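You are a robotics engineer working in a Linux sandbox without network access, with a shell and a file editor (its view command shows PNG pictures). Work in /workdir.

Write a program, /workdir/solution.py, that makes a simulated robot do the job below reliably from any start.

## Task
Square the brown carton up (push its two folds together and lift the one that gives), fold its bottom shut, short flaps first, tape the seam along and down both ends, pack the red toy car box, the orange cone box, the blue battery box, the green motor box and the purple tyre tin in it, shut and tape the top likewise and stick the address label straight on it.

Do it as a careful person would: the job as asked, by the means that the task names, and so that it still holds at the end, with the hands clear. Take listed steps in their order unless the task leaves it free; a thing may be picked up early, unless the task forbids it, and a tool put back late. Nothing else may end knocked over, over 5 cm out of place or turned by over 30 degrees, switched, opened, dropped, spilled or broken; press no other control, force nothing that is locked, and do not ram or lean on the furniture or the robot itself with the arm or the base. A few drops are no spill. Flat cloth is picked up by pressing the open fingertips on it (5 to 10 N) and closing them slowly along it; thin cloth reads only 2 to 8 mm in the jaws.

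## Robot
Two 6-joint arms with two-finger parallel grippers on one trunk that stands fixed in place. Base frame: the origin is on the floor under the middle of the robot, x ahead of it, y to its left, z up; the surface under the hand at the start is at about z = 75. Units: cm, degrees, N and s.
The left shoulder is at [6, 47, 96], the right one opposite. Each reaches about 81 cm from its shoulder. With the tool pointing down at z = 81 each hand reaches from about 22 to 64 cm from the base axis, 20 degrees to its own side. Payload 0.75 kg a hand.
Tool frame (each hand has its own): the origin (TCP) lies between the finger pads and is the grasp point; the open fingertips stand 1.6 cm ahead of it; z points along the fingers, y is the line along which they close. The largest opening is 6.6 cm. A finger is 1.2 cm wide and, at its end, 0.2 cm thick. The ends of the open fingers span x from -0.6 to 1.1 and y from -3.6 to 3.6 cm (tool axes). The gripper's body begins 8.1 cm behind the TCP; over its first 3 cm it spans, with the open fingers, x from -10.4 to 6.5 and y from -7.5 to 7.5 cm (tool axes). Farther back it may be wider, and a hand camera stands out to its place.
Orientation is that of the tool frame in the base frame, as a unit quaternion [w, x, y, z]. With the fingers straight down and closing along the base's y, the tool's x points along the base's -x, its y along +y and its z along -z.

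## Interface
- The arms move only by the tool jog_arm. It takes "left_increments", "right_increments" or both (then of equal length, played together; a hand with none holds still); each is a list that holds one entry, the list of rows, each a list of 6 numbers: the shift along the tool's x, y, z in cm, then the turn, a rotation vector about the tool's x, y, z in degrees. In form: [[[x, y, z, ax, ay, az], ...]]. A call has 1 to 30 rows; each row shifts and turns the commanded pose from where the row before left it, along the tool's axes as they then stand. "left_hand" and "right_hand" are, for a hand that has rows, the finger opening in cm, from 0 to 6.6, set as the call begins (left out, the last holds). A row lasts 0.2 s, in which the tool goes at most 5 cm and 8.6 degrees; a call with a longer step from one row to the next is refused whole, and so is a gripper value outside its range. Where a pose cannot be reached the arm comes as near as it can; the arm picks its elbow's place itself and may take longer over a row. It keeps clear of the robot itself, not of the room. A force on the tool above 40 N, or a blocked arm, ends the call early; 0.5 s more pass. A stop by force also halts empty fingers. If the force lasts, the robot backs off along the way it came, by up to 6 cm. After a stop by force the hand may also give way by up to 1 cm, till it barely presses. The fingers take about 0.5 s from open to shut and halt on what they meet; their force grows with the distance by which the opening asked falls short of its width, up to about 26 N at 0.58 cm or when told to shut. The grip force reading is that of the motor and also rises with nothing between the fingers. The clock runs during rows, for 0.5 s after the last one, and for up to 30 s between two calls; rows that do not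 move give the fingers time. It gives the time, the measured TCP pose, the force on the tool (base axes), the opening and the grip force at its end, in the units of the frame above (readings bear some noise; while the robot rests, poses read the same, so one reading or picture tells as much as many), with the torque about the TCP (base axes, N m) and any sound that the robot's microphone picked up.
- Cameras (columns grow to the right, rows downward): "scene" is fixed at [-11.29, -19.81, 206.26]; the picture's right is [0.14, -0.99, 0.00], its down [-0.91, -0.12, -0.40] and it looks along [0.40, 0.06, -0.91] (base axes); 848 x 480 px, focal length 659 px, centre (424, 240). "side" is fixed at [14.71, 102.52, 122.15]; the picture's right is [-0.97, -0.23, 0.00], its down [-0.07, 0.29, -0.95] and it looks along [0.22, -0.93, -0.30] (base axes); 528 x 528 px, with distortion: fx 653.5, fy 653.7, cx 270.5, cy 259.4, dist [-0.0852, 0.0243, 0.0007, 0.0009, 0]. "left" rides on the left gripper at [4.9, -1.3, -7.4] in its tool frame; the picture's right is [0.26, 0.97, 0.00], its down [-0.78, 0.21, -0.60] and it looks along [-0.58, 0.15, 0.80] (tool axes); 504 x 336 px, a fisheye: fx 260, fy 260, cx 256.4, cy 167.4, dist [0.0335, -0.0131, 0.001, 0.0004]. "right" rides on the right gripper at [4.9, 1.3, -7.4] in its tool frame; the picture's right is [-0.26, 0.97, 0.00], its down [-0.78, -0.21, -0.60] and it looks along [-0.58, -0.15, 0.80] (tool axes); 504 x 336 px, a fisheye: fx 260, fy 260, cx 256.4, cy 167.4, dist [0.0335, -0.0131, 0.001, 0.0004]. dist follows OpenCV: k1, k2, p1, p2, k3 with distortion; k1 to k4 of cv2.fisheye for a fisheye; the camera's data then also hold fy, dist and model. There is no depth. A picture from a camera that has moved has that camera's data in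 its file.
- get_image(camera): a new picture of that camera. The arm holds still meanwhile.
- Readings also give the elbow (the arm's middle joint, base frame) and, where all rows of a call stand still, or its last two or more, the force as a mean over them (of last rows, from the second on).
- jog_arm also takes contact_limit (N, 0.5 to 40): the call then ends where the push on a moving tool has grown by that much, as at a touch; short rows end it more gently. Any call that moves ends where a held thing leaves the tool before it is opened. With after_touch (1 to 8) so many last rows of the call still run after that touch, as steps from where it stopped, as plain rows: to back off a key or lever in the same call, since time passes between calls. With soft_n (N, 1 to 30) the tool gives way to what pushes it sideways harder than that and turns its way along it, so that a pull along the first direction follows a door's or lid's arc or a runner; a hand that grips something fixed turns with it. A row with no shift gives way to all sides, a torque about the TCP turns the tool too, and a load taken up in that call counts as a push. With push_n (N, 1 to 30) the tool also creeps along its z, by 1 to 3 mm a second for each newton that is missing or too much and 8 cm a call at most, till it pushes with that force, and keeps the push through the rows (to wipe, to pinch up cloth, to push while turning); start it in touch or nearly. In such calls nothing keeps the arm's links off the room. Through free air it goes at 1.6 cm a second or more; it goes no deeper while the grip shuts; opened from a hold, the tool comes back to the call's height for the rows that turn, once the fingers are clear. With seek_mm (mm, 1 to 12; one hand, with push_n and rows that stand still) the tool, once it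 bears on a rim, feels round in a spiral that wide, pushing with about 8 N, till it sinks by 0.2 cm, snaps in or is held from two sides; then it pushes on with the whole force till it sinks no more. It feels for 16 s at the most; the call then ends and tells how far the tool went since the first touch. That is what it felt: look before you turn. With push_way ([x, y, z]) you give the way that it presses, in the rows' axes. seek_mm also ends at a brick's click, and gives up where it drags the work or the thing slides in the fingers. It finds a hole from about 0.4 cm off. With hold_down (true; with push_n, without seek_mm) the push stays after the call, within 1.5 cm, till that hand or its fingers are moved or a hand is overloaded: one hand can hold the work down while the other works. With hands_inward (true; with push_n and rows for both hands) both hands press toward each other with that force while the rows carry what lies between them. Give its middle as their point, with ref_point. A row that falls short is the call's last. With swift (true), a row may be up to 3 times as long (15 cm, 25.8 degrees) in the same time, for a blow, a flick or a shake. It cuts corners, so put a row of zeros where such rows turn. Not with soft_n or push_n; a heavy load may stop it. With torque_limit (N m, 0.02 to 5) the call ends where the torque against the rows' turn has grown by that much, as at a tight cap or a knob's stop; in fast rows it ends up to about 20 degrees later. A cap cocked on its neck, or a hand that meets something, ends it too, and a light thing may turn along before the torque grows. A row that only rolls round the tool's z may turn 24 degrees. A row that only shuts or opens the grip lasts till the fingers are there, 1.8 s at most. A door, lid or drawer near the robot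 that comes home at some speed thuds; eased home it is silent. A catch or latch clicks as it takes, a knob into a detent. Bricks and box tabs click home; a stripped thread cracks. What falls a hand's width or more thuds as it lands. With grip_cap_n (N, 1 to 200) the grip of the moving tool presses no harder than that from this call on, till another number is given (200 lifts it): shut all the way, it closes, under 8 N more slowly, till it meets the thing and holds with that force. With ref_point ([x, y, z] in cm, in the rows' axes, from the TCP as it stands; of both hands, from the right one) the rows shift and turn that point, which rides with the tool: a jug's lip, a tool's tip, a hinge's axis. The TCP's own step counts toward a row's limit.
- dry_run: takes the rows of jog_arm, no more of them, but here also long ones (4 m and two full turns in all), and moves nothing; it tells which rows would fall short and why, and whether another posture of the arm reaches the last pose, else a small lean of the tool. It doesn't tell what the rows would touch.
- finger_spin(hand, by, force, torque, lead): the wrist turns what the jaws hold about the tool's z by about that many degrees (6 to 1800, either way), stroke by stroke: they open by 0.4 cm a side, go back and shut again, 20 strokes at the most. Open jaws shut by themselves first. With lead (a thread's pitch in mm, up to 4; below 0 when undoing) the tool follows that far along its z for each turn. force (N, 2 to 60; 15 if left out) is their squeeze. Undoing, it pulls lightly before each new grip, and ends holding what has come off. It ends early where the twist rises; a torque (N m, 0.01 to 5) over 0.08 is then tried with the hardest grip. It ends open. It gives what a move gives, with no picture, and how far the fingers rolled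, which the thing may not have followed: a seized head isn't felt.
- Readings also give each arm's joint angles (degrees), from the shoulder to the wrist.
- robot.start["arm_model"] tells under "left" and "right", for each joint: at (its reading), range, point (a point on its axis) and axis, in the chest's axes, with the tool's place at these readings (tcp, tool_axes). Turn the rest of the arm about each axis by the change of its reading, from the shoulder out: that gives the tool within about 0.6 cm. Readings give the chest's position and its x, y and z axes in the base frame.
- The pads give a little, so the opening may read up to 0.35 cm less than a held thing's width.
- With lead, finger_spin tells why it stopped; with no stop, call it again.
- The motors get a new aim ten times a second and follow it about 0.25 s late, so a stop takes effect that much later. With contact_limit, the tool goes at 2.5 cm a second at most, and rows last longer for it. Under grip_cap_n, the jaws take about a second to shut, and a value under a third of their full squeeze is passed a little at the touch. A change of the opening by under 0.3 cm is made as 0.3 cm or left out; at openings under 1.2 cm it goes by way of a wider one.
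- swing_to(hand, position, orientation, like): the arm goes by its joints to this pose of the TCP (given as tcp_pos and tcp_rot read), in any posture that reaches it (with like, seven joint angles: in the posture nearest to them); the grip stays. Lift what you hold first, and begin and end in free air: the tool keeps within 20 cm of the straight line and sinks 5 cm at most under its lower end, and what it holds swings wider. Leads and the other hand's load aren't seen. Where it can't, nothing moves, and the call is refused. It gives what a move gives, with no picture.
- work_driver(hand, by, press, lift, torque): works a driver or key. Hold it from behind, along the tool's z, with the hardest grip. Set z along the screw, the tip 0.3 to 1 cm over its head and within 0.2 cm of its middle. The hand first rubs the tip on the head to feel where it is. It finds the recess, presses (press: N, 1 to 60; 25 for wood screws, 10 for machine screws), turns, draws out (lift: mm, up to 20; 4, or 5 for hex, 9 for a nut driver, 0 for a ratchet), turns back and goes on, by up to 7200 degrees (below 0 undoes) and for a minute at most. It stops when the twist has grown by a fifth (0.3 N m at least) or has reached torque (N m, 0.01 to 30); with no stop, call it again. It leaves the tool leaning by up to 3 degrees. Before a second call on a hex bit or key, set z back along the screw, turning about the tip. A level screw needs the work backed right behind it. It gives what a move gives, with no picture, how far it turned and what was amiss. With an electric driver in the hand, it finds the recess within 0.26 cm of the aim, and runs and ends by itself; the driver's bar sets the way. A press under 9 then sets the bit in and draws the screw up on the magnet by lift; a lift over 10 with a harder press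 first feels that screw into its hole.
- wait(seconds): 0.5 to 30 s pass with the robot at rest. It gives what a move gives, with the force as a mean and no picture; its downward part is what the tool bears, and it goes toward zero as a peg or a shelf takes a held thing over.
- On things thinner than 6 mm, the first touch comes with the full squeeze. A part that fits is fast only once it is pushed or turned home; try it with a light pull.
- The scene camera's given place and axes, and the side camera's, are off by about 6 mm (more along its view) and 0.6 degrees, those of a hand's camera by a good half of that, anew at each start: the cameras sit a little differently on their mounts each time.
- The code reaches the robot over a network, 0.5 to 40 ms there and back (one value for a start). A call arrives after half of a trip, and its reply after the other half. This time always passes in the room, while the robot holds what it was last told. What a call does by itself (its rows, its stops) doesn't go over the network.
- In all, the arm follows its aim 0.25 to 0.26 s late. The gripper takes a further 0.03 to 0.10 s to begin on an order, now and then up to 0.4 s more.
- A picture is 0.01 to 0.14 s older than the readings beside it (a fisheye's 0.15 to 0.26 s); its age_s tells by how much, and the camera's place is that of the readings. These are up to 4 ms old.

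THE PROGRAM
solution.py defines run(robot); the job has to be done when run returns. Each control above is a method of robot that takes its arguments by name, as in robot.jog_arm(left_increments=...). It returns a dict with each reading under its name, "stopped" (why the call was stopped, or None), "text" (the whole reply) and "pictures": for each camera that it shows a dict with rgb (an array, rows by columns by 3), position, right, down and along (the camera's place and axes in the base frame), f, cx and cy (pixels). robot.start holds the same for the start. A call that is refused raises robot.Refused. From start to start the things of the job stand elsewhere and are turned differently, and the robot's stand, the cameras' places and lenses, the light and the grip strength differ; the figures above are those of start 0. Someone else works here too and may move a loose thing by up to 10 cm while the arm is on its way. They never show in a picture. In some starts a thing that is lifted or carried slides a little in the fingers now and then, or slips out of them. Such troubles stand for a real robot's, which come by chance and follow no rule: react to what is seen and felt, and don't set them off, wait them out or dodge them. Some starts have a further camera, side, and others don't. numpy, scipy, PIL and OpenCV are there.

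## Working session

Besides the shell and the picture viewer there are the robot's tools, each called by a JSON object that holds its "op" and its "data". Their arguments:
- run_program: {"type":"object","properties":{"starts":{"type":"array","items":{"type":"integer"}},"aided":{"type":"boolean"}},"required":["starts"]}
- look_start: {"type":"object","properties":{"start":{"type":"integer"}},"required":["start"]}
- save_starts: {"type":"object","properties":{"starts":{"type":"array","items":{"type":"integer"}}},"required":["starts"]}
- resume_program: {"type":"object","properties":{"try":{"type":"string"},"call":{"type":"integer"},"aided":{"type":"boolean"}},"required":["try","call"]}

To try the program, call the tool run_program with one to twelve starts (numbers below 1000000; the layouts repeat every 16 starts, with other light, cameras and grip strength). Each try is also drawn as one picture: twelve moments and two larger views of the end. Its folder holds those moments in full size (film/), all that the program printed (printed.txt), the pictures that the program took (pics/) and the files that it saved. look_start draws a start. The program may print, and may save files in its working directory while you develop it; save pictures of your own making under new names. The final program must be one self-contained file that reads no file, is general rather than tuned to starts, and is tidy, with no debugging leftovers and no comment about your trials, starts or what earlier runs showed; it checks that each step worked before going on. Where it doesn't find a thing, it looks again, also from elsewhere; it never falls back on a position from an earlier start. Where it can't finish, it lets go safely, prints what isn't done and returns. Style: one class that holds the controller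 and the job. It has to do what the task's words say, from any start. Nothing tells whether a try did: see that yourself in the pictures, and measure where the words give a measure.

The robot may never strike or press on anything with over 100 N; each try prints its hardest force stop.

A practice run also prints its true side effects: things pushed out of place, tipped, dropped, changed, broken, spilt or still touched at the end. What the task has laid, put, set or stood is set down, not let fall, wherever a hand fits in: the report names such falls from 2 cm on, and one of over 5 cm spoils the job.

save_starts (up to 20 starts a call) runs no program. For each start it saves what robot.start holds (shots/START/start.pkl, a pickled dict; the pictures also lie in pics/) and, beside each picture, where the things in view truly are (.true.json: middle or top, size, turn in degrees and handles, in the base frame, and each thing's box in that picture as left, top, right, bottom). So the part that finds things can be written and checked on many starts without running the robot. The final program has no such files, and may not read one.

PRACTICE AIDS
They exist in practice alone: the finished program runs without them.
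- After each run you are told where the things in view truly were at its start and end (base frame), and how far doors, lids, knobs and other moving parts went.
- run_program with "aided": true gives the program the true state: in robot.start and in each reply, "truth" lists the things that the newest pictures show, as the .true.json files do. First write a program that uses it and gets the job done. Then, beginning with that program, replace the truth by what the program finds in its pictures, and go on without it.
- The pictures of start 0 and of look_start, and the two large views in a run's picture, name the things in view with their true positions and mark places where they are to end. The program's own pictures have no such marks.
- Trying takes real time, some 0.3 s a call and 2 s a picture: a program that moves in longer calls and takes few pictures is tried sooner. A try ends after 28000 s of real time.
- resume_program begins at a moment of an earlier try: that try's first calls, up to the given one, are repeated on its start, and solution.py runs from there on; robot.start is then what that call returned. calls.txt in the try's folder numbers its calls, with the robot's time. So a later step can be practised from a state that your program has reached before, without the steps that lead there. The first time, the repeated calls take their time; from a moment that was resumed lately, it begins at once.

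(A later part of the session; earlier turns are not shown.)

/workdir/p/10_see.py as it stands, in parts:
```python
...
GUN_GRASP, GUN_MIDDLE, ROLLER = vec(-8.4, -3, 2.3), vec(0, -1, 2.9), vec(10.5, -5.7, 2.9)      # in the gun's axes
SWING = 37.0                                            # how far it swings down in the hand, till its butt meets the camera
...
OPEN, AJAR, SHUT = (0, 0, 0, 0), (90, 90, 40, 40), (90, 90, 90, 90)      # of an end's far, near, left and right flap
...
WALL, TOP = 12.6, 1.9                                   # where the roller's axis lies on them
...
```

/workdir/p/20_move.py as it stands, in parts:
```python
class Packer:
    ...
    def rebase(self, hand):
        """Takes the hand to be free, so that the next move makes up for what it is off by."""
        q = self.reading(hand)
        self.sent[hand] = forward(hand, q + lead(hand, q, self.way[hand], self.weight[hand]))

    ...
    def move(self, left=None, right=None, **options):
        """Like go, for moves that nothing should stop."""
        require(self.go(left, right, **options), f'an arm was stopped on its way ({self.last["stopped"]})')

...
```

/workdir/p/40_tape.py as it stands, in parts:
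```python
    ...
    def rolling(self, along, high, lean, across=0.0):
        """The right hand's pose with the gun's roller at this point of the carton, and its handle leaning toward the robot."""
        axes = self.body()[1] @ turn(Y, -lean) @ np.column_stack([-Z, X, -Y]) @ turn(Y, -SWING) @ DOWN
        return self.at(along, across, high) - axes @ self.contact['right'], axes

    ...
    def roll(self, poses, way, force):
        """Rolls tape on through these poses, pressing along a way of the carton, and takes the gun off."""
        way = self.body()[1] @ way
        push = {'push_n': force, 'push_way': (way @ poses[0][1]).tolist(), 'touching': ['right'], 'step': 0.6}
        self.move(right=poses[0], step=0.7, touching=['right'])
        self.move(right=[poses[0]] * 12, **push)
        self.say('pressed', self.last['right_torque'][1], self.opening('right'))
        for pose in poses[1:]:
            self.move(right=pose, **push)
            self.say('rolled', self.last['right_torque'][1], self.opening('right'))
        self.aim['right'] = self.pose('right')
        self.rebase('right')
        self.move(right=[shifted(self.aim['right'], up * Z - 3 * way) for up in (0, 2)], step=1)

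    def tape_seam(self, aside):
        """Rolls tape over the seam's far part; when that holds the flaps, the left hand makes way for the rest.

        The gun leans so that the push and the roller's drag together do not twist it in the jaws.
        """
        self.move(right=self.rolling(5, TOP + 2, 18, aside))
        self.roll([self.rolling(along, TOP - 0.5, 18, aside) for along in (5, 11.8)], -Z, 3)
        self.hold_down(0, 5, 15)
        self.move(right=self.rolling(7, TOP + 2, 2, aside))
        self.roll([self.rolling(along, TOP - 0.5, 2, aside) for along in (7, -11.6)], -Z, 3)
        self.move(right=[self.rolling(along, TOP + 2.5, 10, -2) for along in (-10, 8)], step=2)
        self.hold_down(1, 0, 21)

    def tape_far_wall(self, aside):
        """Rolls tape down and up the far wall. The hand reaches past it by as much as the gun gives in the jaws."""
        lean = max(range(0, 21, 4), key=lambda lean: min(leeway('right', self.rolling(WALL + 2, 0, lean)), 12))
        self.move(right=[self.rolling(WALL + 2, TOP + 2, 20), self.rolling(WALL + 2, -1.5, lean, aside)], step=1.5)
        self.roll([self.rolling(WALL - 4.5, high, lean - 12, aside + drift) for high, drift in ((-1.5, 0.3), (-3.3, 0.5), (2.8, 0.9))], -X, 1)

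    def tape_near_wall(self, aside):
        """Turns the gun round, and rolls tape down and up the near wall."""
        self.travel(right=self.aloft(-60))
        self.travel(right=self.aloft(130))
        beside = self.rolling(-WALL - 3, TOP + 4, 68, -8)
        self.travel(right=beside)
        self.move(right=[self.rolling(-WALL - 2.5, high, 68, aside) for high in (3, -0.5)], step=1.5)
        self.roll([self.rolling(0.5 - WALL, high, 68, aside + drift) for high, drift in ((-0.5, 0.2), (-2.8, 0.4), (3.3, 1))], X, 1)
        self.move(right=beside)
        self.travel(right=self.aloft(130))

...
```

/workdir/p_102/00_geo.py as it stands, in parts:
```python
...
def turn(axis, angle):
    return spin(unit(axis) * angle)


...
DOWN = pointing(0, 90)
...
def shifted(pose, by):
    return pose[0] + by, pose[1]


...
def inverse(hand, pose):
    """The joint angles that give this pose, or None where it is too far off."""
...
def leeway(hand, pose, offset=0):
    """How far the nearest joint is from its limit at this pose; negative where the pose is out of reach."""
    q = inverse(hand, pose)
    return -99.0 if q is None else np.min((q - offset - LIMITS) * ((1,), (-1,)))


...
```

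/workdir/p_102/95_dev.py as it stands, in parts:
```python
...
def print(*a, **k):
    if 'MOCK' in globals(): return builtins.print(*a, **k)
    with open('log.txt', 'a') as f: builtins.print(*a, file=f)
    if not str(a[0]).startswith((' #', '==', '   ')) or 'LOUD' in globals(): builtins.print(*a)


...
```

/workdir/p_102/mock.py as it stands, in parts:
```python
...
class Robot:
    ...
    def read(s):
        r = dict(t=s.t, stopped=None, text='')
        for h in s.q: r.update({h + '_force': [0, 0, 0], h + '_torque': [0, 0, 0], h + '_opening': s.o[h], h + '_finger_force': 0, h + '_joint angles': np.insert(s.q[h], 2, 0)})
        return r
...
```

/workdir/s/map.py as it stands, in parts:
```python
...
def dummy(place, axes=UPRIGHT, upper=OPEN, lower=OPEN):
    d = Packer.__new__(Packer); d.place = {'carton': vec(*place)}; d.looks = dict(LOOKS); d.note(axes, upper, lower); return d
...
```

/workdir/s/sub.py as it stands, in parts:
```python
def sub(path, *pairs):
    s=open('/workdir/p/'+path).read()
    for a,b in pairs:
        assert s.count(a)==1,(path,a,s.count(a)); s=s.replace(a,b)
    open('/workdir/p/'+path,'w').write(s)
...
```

```bash
cd /workdir && cat p/10_see.py p/25_cal.py
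```

```text
def cast(camera, points, origin, normal=Z):
    """Where the camera's rays through the points meet a plane whose normal points toward it."""
    rays = points - camera['position']
    return camera['position'] + rays * (((origin - camera['position']) @ normal) / np.minimum(rays @ normal, -0.5))[..., None]


# ---------------------------------------------------------------- colours and outlines

WOOD = vec(1.116, 1, 0.719)                             # the table's colour, which serves as a white balance
COLOURS = {'red': (0, 18, 0.42, 9), 'orange': (40, 19, 0.55, 9), 'blue': (-108, 25, 0.35, 9),
           'green': (145, 35, 0.3, 9), 'purple': (-62, 25, 0.35, 9), 'brown': (46, 13, 0.2, 0.7),
           'amber': (21, 38, 0.55, 9),
           'grey': (-127, 45, 0.07, 0.3), 'yellow': (75, 22, 0.17, 0.7)}    # hue, its leeway, least and most chroma


def balance(views):
    """What a camera's colours must be multiplied by, going by the bare wood in its pictures."""
    plane = grid(vec(48, -5, TABLE), np.eye(3), (20, 60), 1)
    logs = np.log(np.vstack([sample(seen, plane, cv2.blur(seen['rgb'], (3, 3))).reshape(-1, 3) for seen in views]) + 0.5)
    ratios = logs[logs[:, 1] > 3.7] - logs[logs[:, 1] > 3.7, 1:2]
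    ratios = ratios[(np.abs(ratios - np.log(WOOD)) < (0.25, 1, 0.2)).all(1)]
    wood = np.percentile(ratios, 20, axis=0)
    for _ in range(8):
        wood = np.median(ratios[np.abs(ratios[:, 0] - wood[0]) < 0.04], axis=0)
    return WOOD / np.exp(wood)


def tint(rgb, gains):
    """Hue, chroma and the brightness beside that of wood and card; glare changes neither of the first two."""
    red, green, blue = cv2.split(cv2.GaussianBlur((rgb * gains).astype('float32'), (0, 0), 0.7))
    hue, chroma = heading((red - green, green - blue)), np.hypot(red - green, green - blue)
    light = (red + green + blue) / 3 + 2
    level = np.percentile(np.append(light[(np.abs(hue - 60) < 22) & (chroma > 0.2 * light) & (light > 30)], 90), 65)
    return hue, chroma / np.minimum(light, level), light / level


def likeness(seen, colour):
    """From 1 for the colour down to -1 for another; greys, as of the robot or of print, hardly count."""
    hue, chroma, light = seen['tint']
    if colour == 'white':
        depth = np.minimum((light - 1.2) / 0.35, (0.2 - chroma / light) / 0.06)
    else:
        middle, slack, least, most = COLOURS[colour]
        depth = np.minimum((slack - np.abs(wrapped(hue - middle))) / 6,
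                           np.minimum(chroma - least, most - chroma) / (0.25 * least))
    other = np.interp(chroma / np.maximum(light, 1) ** 2, (0.15, 0.25), (0.25, 1))
    return ((np.clip(0.5 + depth / 2, 0, 1) * (1 + other) - other) * seen['clear']).astype('float32')


def unhidden(seen, solids):
    """1 for the pixels that none of the convex solids covers, else 0."""
    mask = np.ones(seen['rgb'].shape[:2], 'uint8')
    for points in solids:
        cv2.fillConvexPoly(mask, cv2.convexHull(np.round(pixel(seen, points)).astype('int32')), 0)
    return mask


def corners(low, high):
    return block(low, high, 1000)


def slab(length, width, low, high):
    return corners((-length / 2, -width / 2, low), (length / 2, width / 2, high))


def drum(radius, low, high):
    return np.array([(radius * cos(a), radius * sin(a), z) for a in range(0, 360, 20) for z in (low, high)])


def spot(place):
    """The pose on the table that a place, which is x, y and a heading, stands for."""
    return vec(place[0], place[1], TABLE), turn(Z, place[2])


def within(place, points):
    """Points given in the axes of a place, in the base's."""
    middle, axes = spot(place)
    return middle + np.asarray(points, float) @ axes.T


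def outline(camera, solids, plane):
    """How much of each cell of a grid the convex solids cover, as the camera sees them."""
    mask, cell = np.zeros(plane.shape[:2], 'uint8'), np.array([plane[0, 1], plane[1, 0]]) - plane[0, 0]
    normal = unit(np.cross(*cell))
    for points in solids:
        flat = (cast(camera, points, plane[0, 0], normal) - plane[0, 0]) @ cell.T / (cell[0] @ cell[0])
        cv2.fillConvexPoly(mask, cv2.convexHull(np.round(flat * 16).astype('int32')), 255, cv2.LINE_AA, 4)
    return mask.astype('float32') / 255


def rim(mask, width):
    return cv2.dilate(mask, np.ones((2 * width + 1,) * 2, 'uint8')) - mask


def search(seen, colour, solids, middle, reach, headings, scale=3):
    """The place within reach of the middle where the solids best cover a patch of the colour."""
    points = np.vstack(solids)
    height, radius = TABLE + points[:, 2].mean(), np.ceil(np.linalg.norm(np.ptp(points, axis=0)) * 0.7 + 2)
    middle, reach = vec(*middle[:2], height), np.broadcast_to(reach, 2)
    weights = sample(seen, grid(middle, np.eye(3), reach + radius, scale), likeness(seen, colour))
    plane, best = grid(middle, np.eye(3), (radius, radius), scale), []
    for angle in headings:
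        mask = outline(seen, [within((*middle[:2], angle), points) for points in solids], plane)
        _, score, _, at = cv2.minMaxLoc(cv2.matchTemplate(weights, mask - 0.7 * rim(mask, scale), cv2.TM_CCORR))
        best.append((score, *(middle[:2] + vec(*at) / scale - reach), angle))
    return vec(*max(best)[1:])


def facing(seen, colour, solids, scale=6):
    """A grid about the solids that faces the camera, and what each cell adds to a score in square cm of the colour."""
    points = np.vstack(solids)
    middle = (points.min(0) + points.max(0)) / 2
    axes = frame(seen['position'] - middle, seen['axes'][:, 1])
    flat = (cast(seen, points, middle, axes[:, 2]) - middle) @ axes
    plane = grid(middle, axes, np.minimum(np.abs(flat).max(0)[:2] + 4, 45), scale)
    return plane, sample(seen, plane, likeness(seen, colour)) / scale ** 2


def agreement(views, colour, solids):
    """The score of the solids' outline in all views, and the share of it that shows the colour in the best view."""
    score = share = 0
    for seen in views:
        plane, weights = facing(seen, colour, solids)
        mask = outline(seen, solids, plane)
        score += np.vdot(mask, weights)
        share = max(share, np.vdot(mask, weights > 0) / (max(np.vdot(mask, weights != 0), mask.sum() / 2) + 1))
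    return score, share


def fit(views, colour, model, guess, steps):
    """Adjusts the figures that shape and place a model's solids till they cover the colour; gives them and the agreement."""
    layers = [(seen, *facing(seen, colour, model(guess))) for seen in views]

    def cost(change):
        solids = model(guess + change * steps)
        return 0.02 * change @ change - sum(np.vdot(outline(seen, solids, plane), weights) for seen, plane, weights in layers)

    change = np.zeros(len(guess))
    for size in (1, -0.5, 0.25):
        simplex = change + size * np.vstack([0 * change, np.eye(len(change))])
        change = minimize(cost, change, method='Nelder-Mead',
                          options={'initial_simplex': simplex, 'xatol': 0.03, 'fatol': 1}).x
    return guess + change * steps, *agreement(views, colour, model(guess + change * steps))


def match(views, looks, around, reach, turned):
    """Like fit, for the place of a thing with these looks that is within reach of a place and turned by so much at most."""
    colour, solids = looks
    headings = around[2] + np.linspace(-turned, turned, 2 * round(turned / 7) + 1)
    return max((fit(views, colour, lambda at: [within(at, points) for points in solids],
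                    search(seen, colour, solids, around, reach, headings), vec(0.5, 0.5, 4)) for seen in views),
               key=lambda result: result[1])


def apart(a, b):
    return np.linalg.norm(a[:2] - b[:2])


# ---------------------------------------------------------------- the things

GOODS = {'red box': (8.5, 4.0, 3.6), 'orange box': (7.0, 4.2, 3.2), 'blue box': (6.0, 3.1, 3.6),
         'green box': (5.0, 3.6, 3.0), 'purple tin': (4.9, 4.9, 3.6)}
SLOTS = {'red box': (5.7, 2.4), 'orange box': (-5.7, 3.15), 'blue box': (0, 3.6),        # along the seam and across it
         'green box': (-5.6, -3.9), 'purple tin': (0.2, -4.0)}
LOOKS = {'carton': ('brown', [slab(25.4, 37.2, 0.2, 0.8)]),      # colour, and the solids that have it
         'tray': ('grey', [slab(23, 24, 0.2, 1.1)]),
         'label': ('white', [slab(11.4, 7.6, 7.48, 7.52)]),
         'tape gun': ('red', [drum(3.7, 5.3, 5.4), corners((-19.3, -4.0, 1.8), (-6.1, -2.0, 4.0))]),
         **{name: (name.split()[0], [drum(length / 2, 0.2, 0.2 + height) if length == width
                                     else slab(length, width, 0.2, 0.2 + height)])
            for name, (length, width, height) in GOODS.items()}}
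BULK = {'platform': [corners((-42, -62, 0), (17.5, 62, 8.3))],   # solids to keep clear of, if not those above
        'table': [corners((42, -70, 0), (90, 70, 12)), corners((49, -70, 0), (90, 70, 27)), corners((29, 28, 0), (90, 70, 15))],
        'label': [slab(11.4, 7.6, 0, 7.6), slab(12, 12, 0, 7.6) + 2.6 * X],
        'tape gun': [slab(10.8, 6, 0, 5.5), slab(6, 10.8, 0, 5.5), slab(8.8, 8.8, 0, 5.5),
                     corners((-19.5, -4.2, 0), (0, -1.8, 4.2)), corners((-8.5, -4, 0), (0, 1.5, 1)),
                     corners((0, -7.2, 0), (11.8, 0, 5.5))]}
MARKS = {'carton': [((x, y, z), (2, 2)) for x in (-12.5, 12.5) for y, z in ((18.4, 0.7), (-18.4, 0.9), (3.6, 1))]
                   + [((x, 3.6, 1.1), (2.3, 2)) for x in (-5, 5)],      # level patches to recognise, and half sizes
         'tray': [((x, y, 0.9), (2, 2)) for x in (-11, 11) for y in (-11.5, 11.5)],
         'label': [((x, 0, 7.5), (2.5, 3.4)) for x in (-3, 3)],
         'tape gun': [((0, 0, 5.4), (4, 4))],
         **{name: [((0, 0, 0.4 + height), vec(length, width) * (0.35 if length == width else 0.45))]
            for name, (length, width, height) in GOODS.items()}}

GUN_GRASP, GUN_MIDDLE, ROLLER = vec(-8.4, -3, 2.3), vec(0, -1, 2.9), vec(10.5, -5.7, 2.9)      # in the gun's axes
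SWING = 37.0                                            # how far it swings down in the hand, till its butt meets the camera
GUN = [drum(5.3, 0.5, 5.3), LOOKS['tape gun'][1][1],                                         # roll, handle and tape
       np.array([(x, y, z) for x, y in ((5, 1.3), (9.4, -6.6), (9.8, -6.8)) for z in (0.5, 5.3)])]

UPRIGHT = np.eye(3)                                     # the carton's own x runs along its seam, z to its upper end
LYING = np.column_stack([Y, -Z, -X])
OPEN, AJAR, SHUT = (0, 0, 0, 0), (90, 90, 40, 40), (90, 90, 90, 90)      # of an end's far, near, left and right flap
SEAM, NEAR, FAR = 0, -1, 1                              # the faces that the tape runs over
WALL, TOP = 12.6, 1.9                                   # where the roller's axis lies on them
RIM = 4.65                                              # from the carton's middle to its short flaps' hinges


def panels(axes, upper, lower, square=90):
    """The walls and flaps of the carton with these axes, about its middle."""
    sheets = []
    for index, (out, apart, half, high) in enumerate(((X, 11.3, 7.5, RIM), (-X, 11.3, 7.5, RIM),
                                                      (Y, 7.8, 11, 5.1), (-Y, 7.8, 11, 5.1))):
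        hinges = [out * apart + np.outer((-half, half), np.cross(Z, out)) + end * high * Z for end in (1, -1)]
        sheets.append(np.vstack(hinges))
        for hinge, end, angle in zip(hinges, (1, -1), (upper[index], lower[index])):
            sheets.append(np.vstack([hinge, hinge + 7.65 * (end * Z * cos(angle) - out * sin(angle))]))
    shear = np.column_stack([X, vec(cos(square), sin(square), 0), Z])
    return np.array(sheets) @ (axes @ shear).T


def resting(solids):
    return [points - np.vstack(solids)[:, 2].min() * Z for points in solids]


def gun_pose(at):
    """The pose of the gun that rests on the table at a place, pitched and rolled by two more angles."""
    axes = turn(Z, at[2]) @ turn(Y, at[3]) @ turn(X, at[4])
    return vec(at[0], at[1], TABLE - (np.vstack(BULK['tape gun']) @ axes[2]).min()), axes


def gun_solids(at):
    middle, axes = gun_pose(at)
    return [middle + points @ axes.T for points in GUN]


def lie_of_gun(views, around, reach):
    """The place, pitch and roll of the gun that lies within reach of a place, or None if its red handle does not show there."""
    starts = [np.r_[match(views, ('amber', [points - TABLE * Z for points in gun_solids((0, 0, 0, *lie))]), around, reach, 175)[0], lie]
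              for lie in ((0, 0), (30, 0), (0, 180), (30, 180), (-5, 90), (-20, -90), (20, -90))]
    at = max((fit(views, 'amber', gun_solids, start, vec(0.7, 0.7, 4, 5, 8)) for start in starts), key=lambda result: result[1])[0]
    return at if agreement(views, 'red', gun_solids(at)[1:2])[1] > 0.45 else None


def recognise(reference, seen, middle, axes, half, reach, scale=5):
    """The pixel at which a level patch of the reference picture shows in another picture, or None."""
    distance = np.linalg.norm(middle - seen['position'])
    if distance > 65 or not np.all(np.abs(pixel(seen, middle) / (seen['cx'], seen['cy']) - 1) < 1):
        return None
    pattern = sample(reference, grid(middle, axes, half, scale))
    scores = cv2.matchTemplate(sample(seen, grid(middle, axes, np.add(half, reach), scale)),
                               cv2.GaussianBlur(pattern, (0, 0), distance / 100), cv2.TM_CCOEFF_NORMED)
    _, best, _, (column, row) = cv2.minMaxLoc(scores)
    if best < 0.72 or not (0 < row < scores.shape[0] - 1 and 0 < column < scores.shape[1] - 1):
        return None
    at = [index + (a - c) / (2 * (a - 2 * b + c) - 1e-6)
          for index, (a, b, c) in ((column, scores[row, column - 1:column + 2]), (row, scores[row - 1:row + 2, column]))]
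    return pixel(seen, middle + axes[:, :2] @ (at - (vec(*scores.shape[::-1]) - 1) / 2) / scale)
    # ------------------------------------------------------------ finding things

    def find(self, name, views, reach=12, turned=20):
        """Looks for a thing around its place in these pictures; tells whether it shows there."""
        place, _, share = match(views, self.looks[name], self.place[name], reach, turned)
        if share > 0.5:
            self.place[name] = place
        return share > 0.5

    def seek(self, name, views, reach=12, turned=20):
        """Finds a thing in these pictures, or else farther off and from elsewhere; gives the pictures that showed it."""
        for toward in ((0, 0, 1), (-1, 0, 1), (0, 1, 1), (0, -1, 1), None):
            if self.find(name, views, reach, turned):
                return views
            require(toward, f'the {name} is not to be seen')
            hand, reach, turned = 'left' if self.place[name][1] > -5 else 'right', np.maximum(reach, 20), max(turned, 45)
            self.park()
            views = [self.look('scene')]
            self.travel(**{hand: self.vantage(hand, spot(self.place[name])[0], unit(toward), 45), hand + '_hand': 6.6})
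            views.append(self.look(hand))

    def confirm(self, name):
        """Makes sure from above that a thing has not been moved since it was found."""
        views, before = [self.look('scene')], self.place[name]
        colour, solids = self.looks[name]
        place, score, _ = match(views, self.looks[name], before, 12, 14)
        gain = score - agreement(views, colour, [within(before, points) for points in solids])[0]
        self.say('confirm', apart(place, before), gain, cams=())
        if apart(place, before) > 1.5 and gain > 40:
            self.place[name] = place
            raise RuntimeError(f'the {name} has been moved')

    def take_stock(self, overview):
        """Finds the table's edge and the things of the job."""
        plane = grid(vec(35, -5, TABLE), np.eye(3), (22, 55), 4)
        wood = np.percentile(sample(overview, plane, likeness(overview, 'yellow')), 75, axis=0)
        self.place['table'] = vec(plane[0, np.argmin(np.cumsum(wood - 0.3)), 0], 0, 0)
        for name, middle, reach, turned in (('carton', (45, -15), (20, 30), 45), ('purple tin', (42, 10), (24, 35), 0),
                                            ('label', (55, 5), (22, 35), 40), ('tape gun', (48, -48), (20, 22), 50)):
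            self.place[name] = vec(*middle, 0)
            self.seek(name, [overview], reach, turned)
        for name in GOODS:
            self.place[name] = self.place['purple tin']
            self.seek(name, [overview], 22, 90)
        self.place['tray'] = np.mean([self.place[name] for name in GOODS], axis=0) * (1, 1, 0)
        self.seek('tray', [overview], 8, 90)

    def get_bearings(self):
        """Finds the things, and learns where the hands and the cameras truly are."""
        for _ in range(3):
            self.park()
            self.gains['scene'] = balance([self.look('scene')])
            overview, views = self.look('scene'), []
            self.take_stock(overview)
            amber = cv2.dilate((likeness(overview, 'amber') > 0).astype('uint8'), np.ones((7, 7)))
            self.no_amber = amber * unhidden(overview, [within(self.place['tape gun'], slab(44, 14, 0, 6))]) == 0
            for hand, share, tilts in (
                    ('left', 0.3, ((0, 40, -120), (-60, 60, 0), (-120, 40, -120), (30, 40, 120), (-90, 40, 120), (0, 60, -60))),
                    ('right', 0.7, ((60, 60, 0), (90, 60, -60), (0, 45, 120), (-30, 60, -120), (120, 40, 120), (90, 40, -120)))):
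                target = spot((1 - share) * self.place['tray'] + share * self.place['carton'])[0]
                for tilt in tilts:
                    pose = self.viewpoint(hand, target, pointing(*tilt), 34)
                    if leeway(hand, pose) > 4 and self.deficit(hand, pose) < 0:
                        self.travel(**{hand: pose})
                        views.append(self.look(hand))
                self.gains[hand] = balance([seen for seen in views if seen['name'] == hand])
                self.park(hand)
            if self.calibrate(overview, views):
                return self.take_stock(self.look('scene'))
        raise RuntimeError('the cameras do not agree')

    def calibrate(self, overview, views):
        """Finds the errors of joints and cameras that make the views agree with the overview; tells whether they do."""
        spreads = np.r_[[1.2, 0.6, 0.8, 2.5, 1.6, 0.8] * 2, [0.5, 0.5, 0.8, 0.5, 0.5, 0.5], [0.3] * 12]
        marks = [(pixel(overview, within(self.place[name], point)), within(self.place[name], point), name, half)
                 for name in MARKS for point, half in MARKS[name]]
        first = np.array([mark[1] for mark in marks])

        def arranged(errors):
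            parts = (errors * spreads).reshape(5, 6)
            offset, camera_error = dict(zip(SIDE, parts)), dict(zip(('scene', *SIDE), parts[2:]))
            scene, *hands = [self.placed(seen, offset, camera_error) for seen in (overview, *views)]
            rays = (first - overview['position']) @ overview['axes'] @ scene['axes'].T
            return offset, camera_error, scene, hands, cast(scene, scene['position'] + rays, first)

        def misses(errors):
            *_, hands, points = arranged(errors)
            return np.vstack([pixel(seen, points[list(found)]) - np.reshape(list(found.values()), (-1, 2))
                              for seen, found in zip(hands, sightings)])

        def residuals(errors):
            miss = misses(errors) / tolerance
            square = (miss ** 2).sum(1, keepdims=True) + 1e-9
            return np.append(2 * miss * np.sqrt(np.log1p(square) / square), errors)

        errors = np.zeros(len(spreads))
        for reach, tolerances in ((6, (12, 4)), (2, (2,)), (1, (1.5,))):
            _, _, scene, hands, points = arranged(errors)
            sightings = [{index: at for index, (point, (_, _, name, half)) in enumerate(zip(points, marks))
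                          if (at := recognise(scene, seen, point, turn(Z, self.place[name][2]), half, reach)) is not None}
                         for seen in hands]
            for tolerance in tolerances:
                errors = least_squares(residuals, errors, ftol=1e-4).x
        self.offset, self.camera_error = arranged(errors)[:2]
        for hand in SIDE:
            self.aim[hand] = self.pose(hand)
        owners = np.repeat([seen['name'] for seen in views], [len(found) for found in sightings])
        good = np.linalg.norm(misses(errors), axis=1) < 2
        return all(good[owners == hand].sum() >= max(12, 0.6 * (owners == hand).sum()) for hand in SIDE)
```

```bash
cd /workdir && cat > /tmp/e.py <<'EOF'
exec(open('s/sub.py').read())
sub('40_tape.py',
('''        """Rolls tape on through these poses, pressing along a way of the carton, and takes the gun off."""
''','''        """Rolls tape on through these poses, pressing along a way of the carton."""
'''),
('''        self.rebase('right')
        self.move(right=[shifted(self.aim['right'], up * Z - 3 * way) for up in (0, 2)], step=1)
''','''        self.rebase('right')
'''),
('''        self.roll([self.rolling(along, TOP - 0.5, 18, aside) for along in (5, 11.8)], -Z, 3)
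''','''        self.roll([self.rolling(along, TOP - 0.5, 18, aside) for along in (5, 11.8)], -Z, 3)
        self.move(right=self.rolling(11.8, TOP + 3, 18, aside), step=1)
'''),
('''        self.move(right=[self.rolling(along, TOP + 2.5, 10, -2) for along in (-10, 8)], step=2)
''','''        self.move(right=self.rolling(-11.6, TOP + 3, 2, aside), step=1)
        self.move(right=self.rolling(8, TOP + 3, 15, -2), step=2)
'''),
('''((-1.5, 0.3), (-3.3, 0.5), (2.8, 0.9))], -X, 1)
''','''((-1.5, 0.3), (-3.3, 0.5), (2.8, 0.9))], -X, 1)
        self.move(right=self.rolling(WALL, TOP + 4, 20, aside), step=1)
'''),
('''((-0.5, 0.2), (-2.8, 0.4), (3.3, 1))], X, 1)
''','''((-0.5, 0.2), (-2.8, 0.4), (3.3, 1))], X, 1)
        self.move(right=self.rolling(-WALL - 2.5, TOP + 3, 68, aside), step=1)
'''))
EOF
python /tmp/e.py && cat p/b && cat p/mock.py p/mockpatch.py && p/b && N=10 timeout 560 python p/mock.py 2>&1 | tail -30
```

```text
#!/bin/bash
# b [STEP] : build the dev solution
cd /workdir; cat p/[0-9][0-9]_*.py > solution.py; echo "VERBOSE = ${V:-1}" >> solution.py
[ -n "$1" ] && echo "STEP = $1" >> solution.py
python -m pyflakes solution.py 2>/dev/null | grep -v "STEP"; true
"""mock.py [-v] [starts]: ideal kinematics, no world; per stage: least joint leeway, arm gap, room to things"""
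import pickle, sys, os, collections
from scipy.spatial import cKDTree
import numpy as np
class Robot:
    def __init__(s, start, g):
        s.g = g; s.Refused = OSError; s.st = start; s.start = pickle.load(open(f'/workdir/shots/{start % 16}/start.pkl', 'rb')); s.t = 0; s.stage = ''
        s.q = {h: np.delete(g['vec'](*s.start[h + '_joint angles']), 2) for h in g['SIDE']}
        s.c = {h: g['forward'](h, s.q[h] + g['lead'](h, s.q[h], 0)) for h in s.q}; s.o = {h: 6.6 for h in s.q}; s.w = {h: 0 for h in s.q}
        s.worst = collections.defaultdict(lambda: dict(lim=(99,), arms=(99,), room=(99,), speed=(99,)))
    def prepare(s, d):
        s.d = d; d.place.update(pickle.load(open('/workdir/s/places.pkl', 'rb'))[s.st % 16]); s.stage = 'park'; d.park()
    def read(s):
        r = dict(t=s.t, stopped=None, text='')
        for h in s.q: r.update({h + '_force': [0, 0, 0], h + '_torque': [0, 0, 0], h + '_opening': s.o[h], h + '_finger_force': 0, h + '_joint angles': np.insert(s.q[h], 2, 0)})
        return r
    def note(s, k, v, *a):
        if v < s.worst[s.stage][k][0]: s.worst[s.stage][k] = (round(float(v), 1), *a)
    def pts(s, h):
        pose, J, _ = s.g['links'](h, s.q[h]); return np.vstack([s.g['hand_points'](pose, s.o[h]), s.d.load[h] @ pose[1].T + pose[0]]), np.vstack([np.linspace(J[1], J[2], 12), np.linspace(J[2], J[3], 12)])
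    def jog_arm(s, **k):
        g = s.g; n = max(len(k.get(h + '_increments', [[]])[0]) for h in s.q); assert 1 <= n <= 30
        for h in s.q: s.o[h] = k.get(h + '_hand', s.o[h])
        ln = next(f.f_lineno for f in iter(lambda f=[sys._getframe()]: f.__setitem__(0, f[0].f_back) or f[0], None) if f.f_code.co_name not in ('f', 'send', 'go', 'move', 'travel', 'grip', 'touch', 'put', 'park', 'stand_back', '_touch', '<lambda>'))
        for i in range(n if 'contact_limit' not in k else (n + 1) // 2):
            for h in s.q:
                if h + '_increments' not in k: continue
                r = np.array(k[h + '_increments'][0][i]); assert np.linalg.norm(r[:3]) <= 5 and np.linalg.norm(r[3:]) <= 8.6
                p, R = s.c[h]; s.c[h] = (p + R @ r[:3], R @ g['spin'](r[3:])); q = g['inverse'](h, s.c[h])
                if q is None: s.note('lim', -99, h[0], ln); continue
                q0 = s.q[h]; s.w[h] = np.clip(s.w[h] + (q - g['lead'](h, q, s.w[h]) - s.q[h]) / .1, -1, 1); s.q[h] = q - g['lead'](h, q, s.w[h])
                qq = q.copy(); qq[4] = abs(q[4]); m = np.minimum(qq - g['LIMITS'][0], g['LIMITS'][1] - qq); s.note('lim', m.min(), h[0], int(m.argmin()), ln); s.note('speed', -np.abs(s.q[h] - q0).max(), h[0], ln)
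                if i % 2 == 0 or i == n - 1:
                    P, A = s.pts(h); P = P[np.linalg.norm(P - s.c[h][0], axis=1) > 5.5]
                    ign = ['carton'] + getattr(s.d, 'handled', []); v = min(s.d.room(P, *ign), P[:, 2].min() - 75, s.d.room(A[6:], *ign) - 3)
                    if v < s.worst[s.stage]['room'][0]: s.note('room', v, h[0], ln, min([(P[:, 2].min() - 75, 'top')] + [(min(s.d.room(P, *(set(s.d.place) - {n})), s.d.room(A[6:], *(set(s.d.place) - {n})) - 3), n[:4]) for n in s.d.place if n not in ign])[1])
            if i % 2 == 0 or i == n - 1:
                a, b = [s.pts(h) for h in s.q]
                s.note('arms', min(cKDTree(a[0]).query(b[0])[0].min(), cKDTree(a[0]).query(b[1])[0].min() - 3.5, cKDTree(b[0]).query(a[1])[0].min() - 3.5), ln)
        s.t += .2 * n + .5; r = s.read(); r['stopped'] = 'touch' if 'contact_limit' in k else None; return r
    def swing_to(s, hand, position, orientation, like):
        g = s.g; s.q[hand] = np.delete(like, 2); s.c[hand] = (np.array(position), g['Rotation'].from_quat(np.roll(orientation, -1)).as_matrix()); return s.read()
    def get_image(s, camera): return dict(pictures={camera: dict(s.start['pictures'][camera], rgb=np.zeros((8, 8, 3)))})
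    def wait(s, seconds): s.t += seconds; return s.read()
def one(st):
    g = {'MOCK': 1}; exec(compile(open('/workdir/solution.py').read(), 'solution', 'exec'), g); exec(open('/workdir/p/mockpatch.py').read(), g)
    g['print'] = lambda *a, **k: print(st, *a, flush=True); r = Robot(st, g); g['run'](r); return dict(r.worst), r.t
if __name__ == '__main__':
    from multiprocessing import Pool
    os.chdir('/tmp'); sts = list(map(int, sys.argv[1:] or range(16))); R = Pool(2).map(one, sts)
    for stage in list(dict.fromkeys(k for w, _ in R for k in w))[-int(os.environ.get('N', 0)):]:
        print(f'{stage:14s}', *[f"{k}={min((w[stage][k], st) for (w, _), st in zip(R, sts) if stage in w)}".replace("'", '').replace(' ', '') for k in ('lim', 'arms', 'room', 'speed')])
    print('time', round(max(t for _, t in R)))
import sys
def _touch(s, hand, pose, way=-Z, most=3, needed=True, firm=.5):
    s.move(**{hand: pose if firm == .5 else shifted(pose, (most - 1.4) * way)}); return 0 if needed is False or most < 4 else 1.5
Packer.touch = _touch
_mr = Packer.make_room
def _make_room(s):
    def find(name, *a, **k):
        b = sys._getframe(1).f_locals.get('best')
        if name == 'carton' and b is not None: s.place[name] = b
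    s.seek = find; _mr(s); del s.seek
Packer.make_room = _make_room
_lag = Packer.lag
def _lag2(s, hand):
    n = sys._getframe(1).f_code.co_name
    if n == 'tip_forward': return vec(0, .6 * SIDE[hand], 0) * (sys._getframe(1).f_locals['gap'] < -.5)
    return vec(0, -1, 0) if n == 'raise_fold' else vec(0, 0, 0) if n in ('roll', 'crease') else _lag(s, hand)
Packer.lag = _lag2
_tip = Packer.tip
def _tip2(s, hand, across=0.0):
    p = _tip(s, hand, across)
    return p - 2 * Y if sys._getframe(1).f_code.co_name == 'span' and hand == 'right' and p[2] > 80 else p
Packer.tip = _tip2
Packer.find_carton = lambda s: (s.stand_back(), 90, setattr(s, "former", None))[1]
Packer.confirm = lambda s, n: 0
Packer.shows_tape = lambda s, *a: True
fit = lambda views, colour, model, guess, steps: (guess, 1, 1)
_pick = Packer.pick
def _pick2(s, name, *a):
    s.handled = list(GOODS) + ['tray']; return _pick(s, name, *a)
Packer.pick = _pick2
def _opening(s, hand):
    n = sys._getframe(1).f_code.co_name
    return .25 if n == 'carry' else 3.5 if n in ('holds', 'put') else 2.2 if n == 'take_gun' else s.last[hand + '_opening']
Packer.opening = _opening
def _on(s):
    s.park(); s.n_on = getattr(s, 'n_on', 0) + 1; return None if s.n_on == 1 else vec(*s.at(0, 2.5, 0)[:2], s.place['carton'][2])
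Packer.label_on_carton = _on
12 FAIL taping its bottom 120 the right hand cannot reach [ 56. -12. 114.]
4 ing its bottom lim=((-99.0,r,1341),15) arms=((2.0,1341),1) room=((-3.8,r,1217,tabl),15) speed=((-11.5,r,1366),1)
5 urning it over lim=((8.3,r,5,1002),0) arms=((14.7,1040),1) room=((0.6,r,1002,plat),2) speed=((-11.5,r,999),0)
6 ng the red box lim=((5.3,r,4,1473),0) arms=((16.6,1521),0) room=((-0.3,l,1479,labe),9) speed=((-12.9,r,1530),11)
7 the orange box lim=((16.3,l,1,1517),9) arms=((15.7,1521),0) room=((0.4,l,1517,top),0) speed=((-11.4,l,1516),8)
8 g the blue box lim=((18.9,r,4,1473),0) arms=((15.7,1521),0) room=((-0.2,l,1479,labe),11) speed=((-10.9,r,1528),1)
9  the green box lim=((13.8,r,4,1531),1) arms=((15.5,1521),15) room=((0.6,l,1517,top),15) speed=((-10.6,r,1473),2)
10 the purple tin lim=((14.7,r,1,1479),13) arms=((18.0,1521),15) room=((1.4,l,1488,top),7) speed=((-11.2,r,1473),6)
11 g its top shut lim=((15.2,l,1,1120),0) arms=((0.8,1096),0) room=((2.5,l,1120,plat),11) speed=((-11.6,l,1110),2)
12 taping its top lim=((10.6,l,1,1330),15) arms=((2.2,1341),1) room=((-3.8,r,1217,tabl),15) speed=((-11.1,r,1423),1)
13 g the label on lim=((14.3,l,1,1597),0) arms=((0.3,1596),0) room=((0.6,l,1565,tabl),7) speed=((-10.0,l,1561),2)
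time 1060
```

```bash
cd /workdir && cat s/map.py | head -40; sed -n 1335,1343p solution.py
```

```text
import subprocess, glob
g = globals(); exec(''.join(open(f).read() for f in sorted(glob.glob('/workdir/p/[0-8][0-9]_*.py'))), g)
np.set_printoptions(precision=1, suppress=True, linewidth=200)
def dummy(place, axes=UPRIGHT, upper=OPEN, lower=OPEN):
    d = Packer.__new__(Packer); d.place = {'carton': vec(*place)}; d.looks = dict(LOOKS); d.note(axes, upper, lower); return d
def chart(title, f, yaw=-4, xs=range(36, 52, 2), ys=range(-4, -22, -2), **k):
    print(title, 'yaw', yaw); print('    ', *[f'{y:9d}' for y in ys])
    for x in xs:
        row = []
        for y in ys:
            d = dummy((x, y, yaw), **k); v = min((leeway(h, p), n) for n, h, p in f(d)); row.append(f'{v[0]:4.0f} {v[1][:4]:4s}' if v[0] < 12 else f'{v[0]:4.0f}     ')
        print(f'{x:4d}', *row)
LOWEST, HIGHEST = LIMITS
        way = self.body()[1] @ way
        push = {'push_n': force, 'push_way': (way @ poses[0][1]).tolist(), 'touching': ['right'], 'step': 0.6}
        self.move(right=poses[0], step=0.7, touching=['right'])
        self.move(right=[poses[0]] * 12, **push)
        self.say('pressed', self.last['right_torque'][1], self.opening('right'))
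        for pose in poses[1:]:
            self.move(right=pose, **push)
            self.say('rolled', self.last['right_torque'][1], self.opening('right'))
        self.aim['right'] = self.pose('right')
```

```bash
cd /workdir && cat > /tmp/t.py <<'EOF'
exec(open('/workdir/s/map.py').read())
for place in ((43.5,-12,-5),(43.5,-12,-15),(45,-12,-15),(41,-13,-14),(41,-16,-14)):
  for lower in (OPEN, SHUT):
    d = dummy(place, upper=SHUT, lower=lower); d.contact={'right': DOWN.T @ turn(Y, SWING) @ (ROLLER - GUN_GRASP)}
    print(place, lower)
    for lean in range(0, 29, 4):
        print('  ', lean, [round(leeway('right', d.rolling(a, h, l))) for a, h, l in ((WALL+2,-1.5,lean),(WALL-4.5,-1.5,lean-12),(WALL-4.5,-3.3,lean-12),(WALL-4.5,1.5,lean-12),(WALL-4.5,2.8,lean-12))], d.rolling(WALL-4.5,2.8,lean-12)[0], inverse('right', d.rolling(WALL-4.5,1.5,lean-12)))
EOF
python /tmp/t.py | head -48
```

```text
(43.5, -12, -5) (0, 0, 0, 0)
   0 [-99, -99, -99, -99, -99] [ 58.2 -12.7 113.1] None
   4 [14, 20, 27, -99, -99] [ 56.9 -12.6 113.5] None
   8 [32, 33, 34, 23, 13] [ 55.6 -12.5 113.9] [ 20.7  40.7  30.5  47.8  84.3 123.7]
   12 [39, 39, 39, 36, 31] [ 54.3 -12.3 114.1] [ 21.8  33.   43.7  46.8  77.8 117.3]
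   16 [44, 44, 44, 43, 41] [ 53.  -12.2 114.2] [ 22.9  27.2  53.2  46.1  72.2 112.3]
   20 [48, 48, 48, 48, 47] [ 51.7 -12.1 114.3] [ 24.2  22.3  61.2  45.5  66.9 108. ]
   24 [45, 52, 52, 52, 52] [ 50.3 -12.  114.2] [ 25.5  17.9  68.2  45.1  61.8 104.1]
   28 [40, 49, 47, 53, 54] [ 49.  -11.9 114.1] [ 27.   14.   74.7  44.9  56.6 100.3]
(43.5, -12, -5) (90, 90, 90, 90)
   0 [21, 22, 22, 20, 17] [ 58.2 -12.7 105.5] [ 18.9  49.6  30.7  51.8  83.9 121.6]
   4 [28, 28, 28, 28, 28] [ 56.9 -12.6 105.9] [ 19.7  41.9  44.   51.1  77.6 114.7]
   8 [34, 34, 33, 34, 34] [ 55.6 -12.5 106.2] [ 20.7  36.   53.7  50.8  72.2 109.3]
   12 [38, 38, 38, 39, 39] [ 54.3 -12.3 106.5] [ 21.8  31.   61.8  50.7  67.1 104.6]
   16 [42, 43, 42, 43, 44] [ 53.  -12.2 106.6] [ 22.9  26.6  68.9  50.9  62.2 100.1]
   20 [42, 46, 45, 47, 48] [ 51.7 -12.1 106.6] [24.2 22.5 75.5 51.3 57.3 95.8]
   24 [37, 45, 44, 48, 50] [ 50.3 -12.  106.6] [25.5 18.8 81.5 52.1 52.3 91.4]
   28 [32, 40, 39, 43, 45] [ 49.  -11.9 106.5] [27.  15.5 87.2 53.3 47.4 86.9]
(43.5, -12, -15) (0, 0, 0, 0)
   0 [32, 33, 34, 27, 20] [ 57.8 -15.2 113.1] [ 17.4  39.5  34.7  48.6  81.4 131.8]
   4 [38, 38, 38, 37, 32] [ 56.6 -14.9 113.5] [ 18.7  33.3  44.5  47.1  76.2 126.9]
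   8 [43, 43, 43, 42, 41] [ 55.4 -14.6 113.9] [ 20.   28.2  52.4  45.7  71.3 123.1]
   12 [47, 47, 47, 46, 46] [ 54.1 -14.2 114.1] [ 21.5  23.7  59.2  44.3  66.6 119.7]
   16 [46, 51, 51, 50, 50] [ 52.8 -13.9 114.2] [ 23.2  19.6  65.3  43.   61.9 116.8]
   20 [41, 49, 47, 53, 54] [ 51.5 -13.5 114.3] [ 24.9  15.8  71.   41.7  57.1 114.2]
   24 [35, 44, 42, 48, 50] [ 50.2 -13.2 114.2] [ 26.8  12.4  76.3  40.3  52.3 111.9]
   28 [30, 39, 37, 43, 45] [ 49.  -12.8 114.1] [ 28.8   9.2  81.4  38.9  47.3 109.9]
(43.5, -12, -15) (90, 90, 90, 90)
   0 [33, 33, 33, 34, 34] [ 57.8 -15.2 105.5] [ 17.4  36.2  55.2  51.9  70.3 118.1]
   4 [38, 38, 37, 38, 38] [ 56.6 -14.9 105.9] [ 18.7  31.7  62.   51.2  65.8 114.3]
   8 [42, 42, 41, 42, 43] [ 55.4 -14.6 106.2] [ 20.   27.5  68.1  50.6  61.3 110.8]
   12 [42, 45, 44, 46, 47] [ 54.1 -14.2 106.4] [ 21.5  23.7  73.7  50.2  56.7 107.5]
   16 [37, 45, 43, 48, 49] [ 52.8 -13.9 106.6] [ 23.2  20.2  79.1  49.8  52.  104.4]
   20 [32, 40, 38, 43, 45] [ 51.5 -13.5 106.6] [ 24.9  16.9  84.1  49.6  47.2 101.4]
   24 [27, 35, 33, 38, 40] [ 50.2 -13.2 106.6] [26.8 13.9 88.9 49.6 42.2 98.4]
   28 [21, 30, 28, 33, 35] [ 49.  -12.8 106.5] [28.8 11.1 93.5 49.8 37.2 95.3]
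(45, -12, -15) (0, 0, 0, 0)
   0 [20, 27, 29, -99, -99] [ 59.3 -15.2 113.1] None
   4 [33, 34, 34, 27, 20] [ 58.1 -14.9 113.5] [ 18.1  38.7  34.9  46.6  79.4 129.7]
   8 [39, 39, 39, 37, 33] [ 56.9 -14.6 113.9] [ 19.5  32.4  45.2  45.3  73.8 124.8]
   12 [44, 44, 44, 43, 42] [ 55.6 -14.2 114.1] [ 20.9  27.3  53.2  44.   68.7 120.9]
   16 [48, 48, 48, 47, 47] [ 54.3 -13.9 114.2] [ 22.4  22.9  60.2  42.7  63.7 117.6]
   20 [42, 50, 48, 51, 51] [ 53.  -13.5 114.3] [ 24.1  18.8  66.5  41.5  58.8 114.7]
   24 [37, 45, 43, 50, 52] [ 51.7 -13.2 114.2] [ 25.9  15.2  72.3  40.3  53.8 112. ]
   28 [31, 40, 38, 45, 47] [ 50.5 -12.8 114.1] [ 27.8  11.8  77.7  39.   48.7 109.7]
(45, -12, -15) (90, 90, 90, 90)
   0 [29, 29, 29, 30, 29] [ 59.3 -15.2 105.5] [ 16.9  40.4  47.9  51.2  72.7 120.4]
   4 [34, 34, 34, 35, 35] [ 58.1 -14.9 105.9] [ 18.1  35.3  55.8  50.5  67.8 116.1]
```

```bash
cd /workdir && cat > /tmp/e.py <<'EOF'
exec(open('s/sub.py').read())
sub('40_tape.py',
('''key=lambda lean: min(leeway('right', self.rolling(WALL + 2, 0, lean)), 12))''','''key=lambda lean: min(leeway('right', self.rolling(WALL - 4.5, 3, lean - 12)), 24))'''))
EOF
python /tmp/e.py && p/b && N=10 timeout 560 python p/mock.py 2 12 2>&1 | tail -12; echo "LAST = 5" >> solution.py
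```

```text
4 ing its bottom lim=((19.3,l,4,1173),2) arms=((2.0,1341),2) room=((-1.2,r,1217,tabl),2) speed=((-10.7,l,1168),2)
5 urning it over lim=((13.3,r,5,1038),2) arms=((14.6,1046),12) room=((0.6,r,1002,plat),2) speed=((-10.2,r,1009),2)
6 ng the red box lim=((10.7,r,4,1530),2) arms=((25.7,1521),2) room=((0.4,r,1530,top),2) speed=((-12.4,r,1530),2)
7 the orange box lim=((17.5,l,1,1517),12) arms=((20.5,1473),2) room=((0.4,l,1517,top),2) speed=((-10.7,r,1473),12)
8 g the blue box lim=((14.9,l,1,1517),12) arms=((20.2,1473),2) room=((0.0,l,1478,tabl),12) speed=((-10.8,r,1528),2)
9  the green box lim=((12.3,r,4,1531),12) arms=((20.2,1473),2) room=((1.7,l,1488,top),2) speed=((-10.7,r,1473),12)
10 the purple tin lim=((18.7,l,1,1517),12) arms=((20.1,1473),2) room=((1.5,l,1488,top),2) speed=((-10.7,r,1473),12)
11 g its top shut lim=((18.9,l,4,1096),2) arms=((0.6,1131),12) room=((2.7,l,1120,plat),2) speed=((-11.8,l,1110),12)
12 taping its top lim=((13.6,l,1,1330),12) arms=((2.2,1341),12) room=((-1.2,r,1217,tabl),2) speed=((-10.6,r,1423),2)
13 g the label on lim=((18.9,l,1,1563),12) arms=((1.4,1596),12) room=((1.2,l,1605,plat),2) speed=((-10.0,l,1561),2)
time 1058
```

{"op": "resume_program", "data": {"try": "102_start5", "call": 146, "aided": true}}

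```text
start 5: the program ran to its end; ended at 905 s after 306 calls; force stops 0; side effects: none; picture: runs/104_start5/film.png
truly, at the start (base frame, cm): brown carton middle [46.0, -13.6, 75.2], turned -85.0 degrees; red toy car box middle [37.7, 19.3, 77.2], turned -90.0 degrees; brown carton inside top [41.5, -14.0, 82.8], turned -85.0 degrees; orange cone box middle [45.1, 19.7, 77.0], turned -90.0 degrees; blue battery box middle [52.0, 16.5, 77.2], turned -90.0 degrees; green motor box middle [46.1, 8.5, 76.9], turned -90.0 degrees; purple tyre tin middle [38.1, 8.1, 77.2], turned -90.0 degrees; address label middle [62.8, 7.4, 82.5], turned -91.0 degrees; grey order tray middle [44.5, 14.5, 75.6], turned -90.0 degrees; brown carton left bottom flap middle [37.2, -10.9, 75.8], turned to 0.0 degrees (shut 90.0, open 0.0); brown carton front bottom flap middle [37.1, -14.4, 75.2], turned to 0.0 degrees (shut 90.0, open 0.0); brown carton left wall middle [45.7, -10.1, 75.8], turned to 2.0 degrees (shut 90.0, open 0.0); brown carton back bottom flap middle [38.5, -29.3, 76.1], turned to 0.0 degrees (shut 90.0, open 0.0); label feeder middle [65.4, 7.3, 78.7], turned -91.0 degrees; brown carton right bottom flap middle [39.2, -32.8, 75.4], turned to -0.0 degrees (shut 90.0, open 0.0); brown carton back wall middle [47.3, -28.5, 76.1], turned to 178.0 degrees (shut 90.0, open 0.0)
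truly, at the end (base frame, cm): brown carton middle [42.6, -3.6, 87.6], turned 165.0 degrees; red toy car box middle [37.7, 19.3, 77.2], turned -90.0 degrees; brown carton inside top [40.5, -11.0, 92.1], turned 165.0 degrees; orange cone box middle [45.1, 19.7, 77.0], turned -90.0 degrees; blue battery box middle [52.0, 16.5, 77.2], turned -90.0 degrees; green motor box middle [46.1, 8.5, 76.9], turned -90.0 degrees; purple tyre tin middle [38.1, 8.1, 77.2], turned -90.0 degrees; address label middle [62.8, 7.4, 82.5], turned -91.0 degrees; brown carton back bottom flap middle [39.3, -14.7, 92.8], turned to 88.3 degrees (shut 90.0, open 0.0); brown carton left bottom flap middle [47.5, -12.9, 92.3], turned to 90.0 degrees (shut 90.0, open 0.0); brown carton back wall middle [38.3, -18.4, 87.6], turned to 91.0 degrees (shut 90.0, open 0.0); brown carton left wall middle [51.2, -14.0, 87.6], turned to 89.0 degrees (shut 90.0, open 0.0); brown carton front bottom flap middle [41.6, -7.3, 92.7], turned to 90.3 degrees (shut 90.0, open 0.0); brown carton right bottom flap middle [33.3, -9.1, 92.3], turned to 90.0 degrees (shut 90.0, open 0.0); brown carton back top flap middle [38.3, -18.4, 78.8], turned to -0.1 degrees (shut 90.0, open 0.0); brown carton left top flap middle [51.2, -14.0, 79.2], turned to 0.0 degrees (shut 90.0, open 0.0)
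truly, parts that move: brown carton left bottom flap turns from 90 (shut) to 0 (open) degrees: 0 at the start, 0 to 90.1 on the way, 90 at the end; brown carton front bottom flap turns from 90 (shut) to 0 (open) degrees: 0 at the start, 0 to 90.4 on the way, 90.3 at the end; brown carton left wall turns from 90 (shut) to 0 (open) degrees: 2 at the start, 2 to 89.3 on the way, 89 at the end; brown carton back bottom flap turns from 90 (shut) to 0 (open) degrees: 0 at the start, 0 to 90.3 on the way, 88.3 at the end; brown carton right bottom flap turns from 90 (shut) to 0 (open) degrees: -0 at the start, -0 to 90.1 on the way, 90 at the end; brown carton back wall turns from 90 (shut) to 0 (open) degrees: 178 at the start, 90.7 to 178 on the way, 91 at the end; brown carton back top flap turns from 90 (shut) to 0 (open) degrees: 1.5 at the start, -0.2 to 1.5 on the way, -0.1 at the end; brown carton front top flap turns from 90 (shut) to 0 (open) degrees: 0.8 at the start, 0.8 to 2 on the way, 1.6 at the end
from 102_start5/state_146.pkl
While taping its bottom: some of the tape is missing
While taping its bottom: an arm was stopped on its way (stopped in row 4 (right hand): the held thing left the tool; the commanded pose is now the measured one)
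While taping its bottom: the tape gun has slipped
While taping its bottom: the handle is not between the fingers
While taping its bottom: the tape gun has slipped
FAIL taping its bottom 452
```

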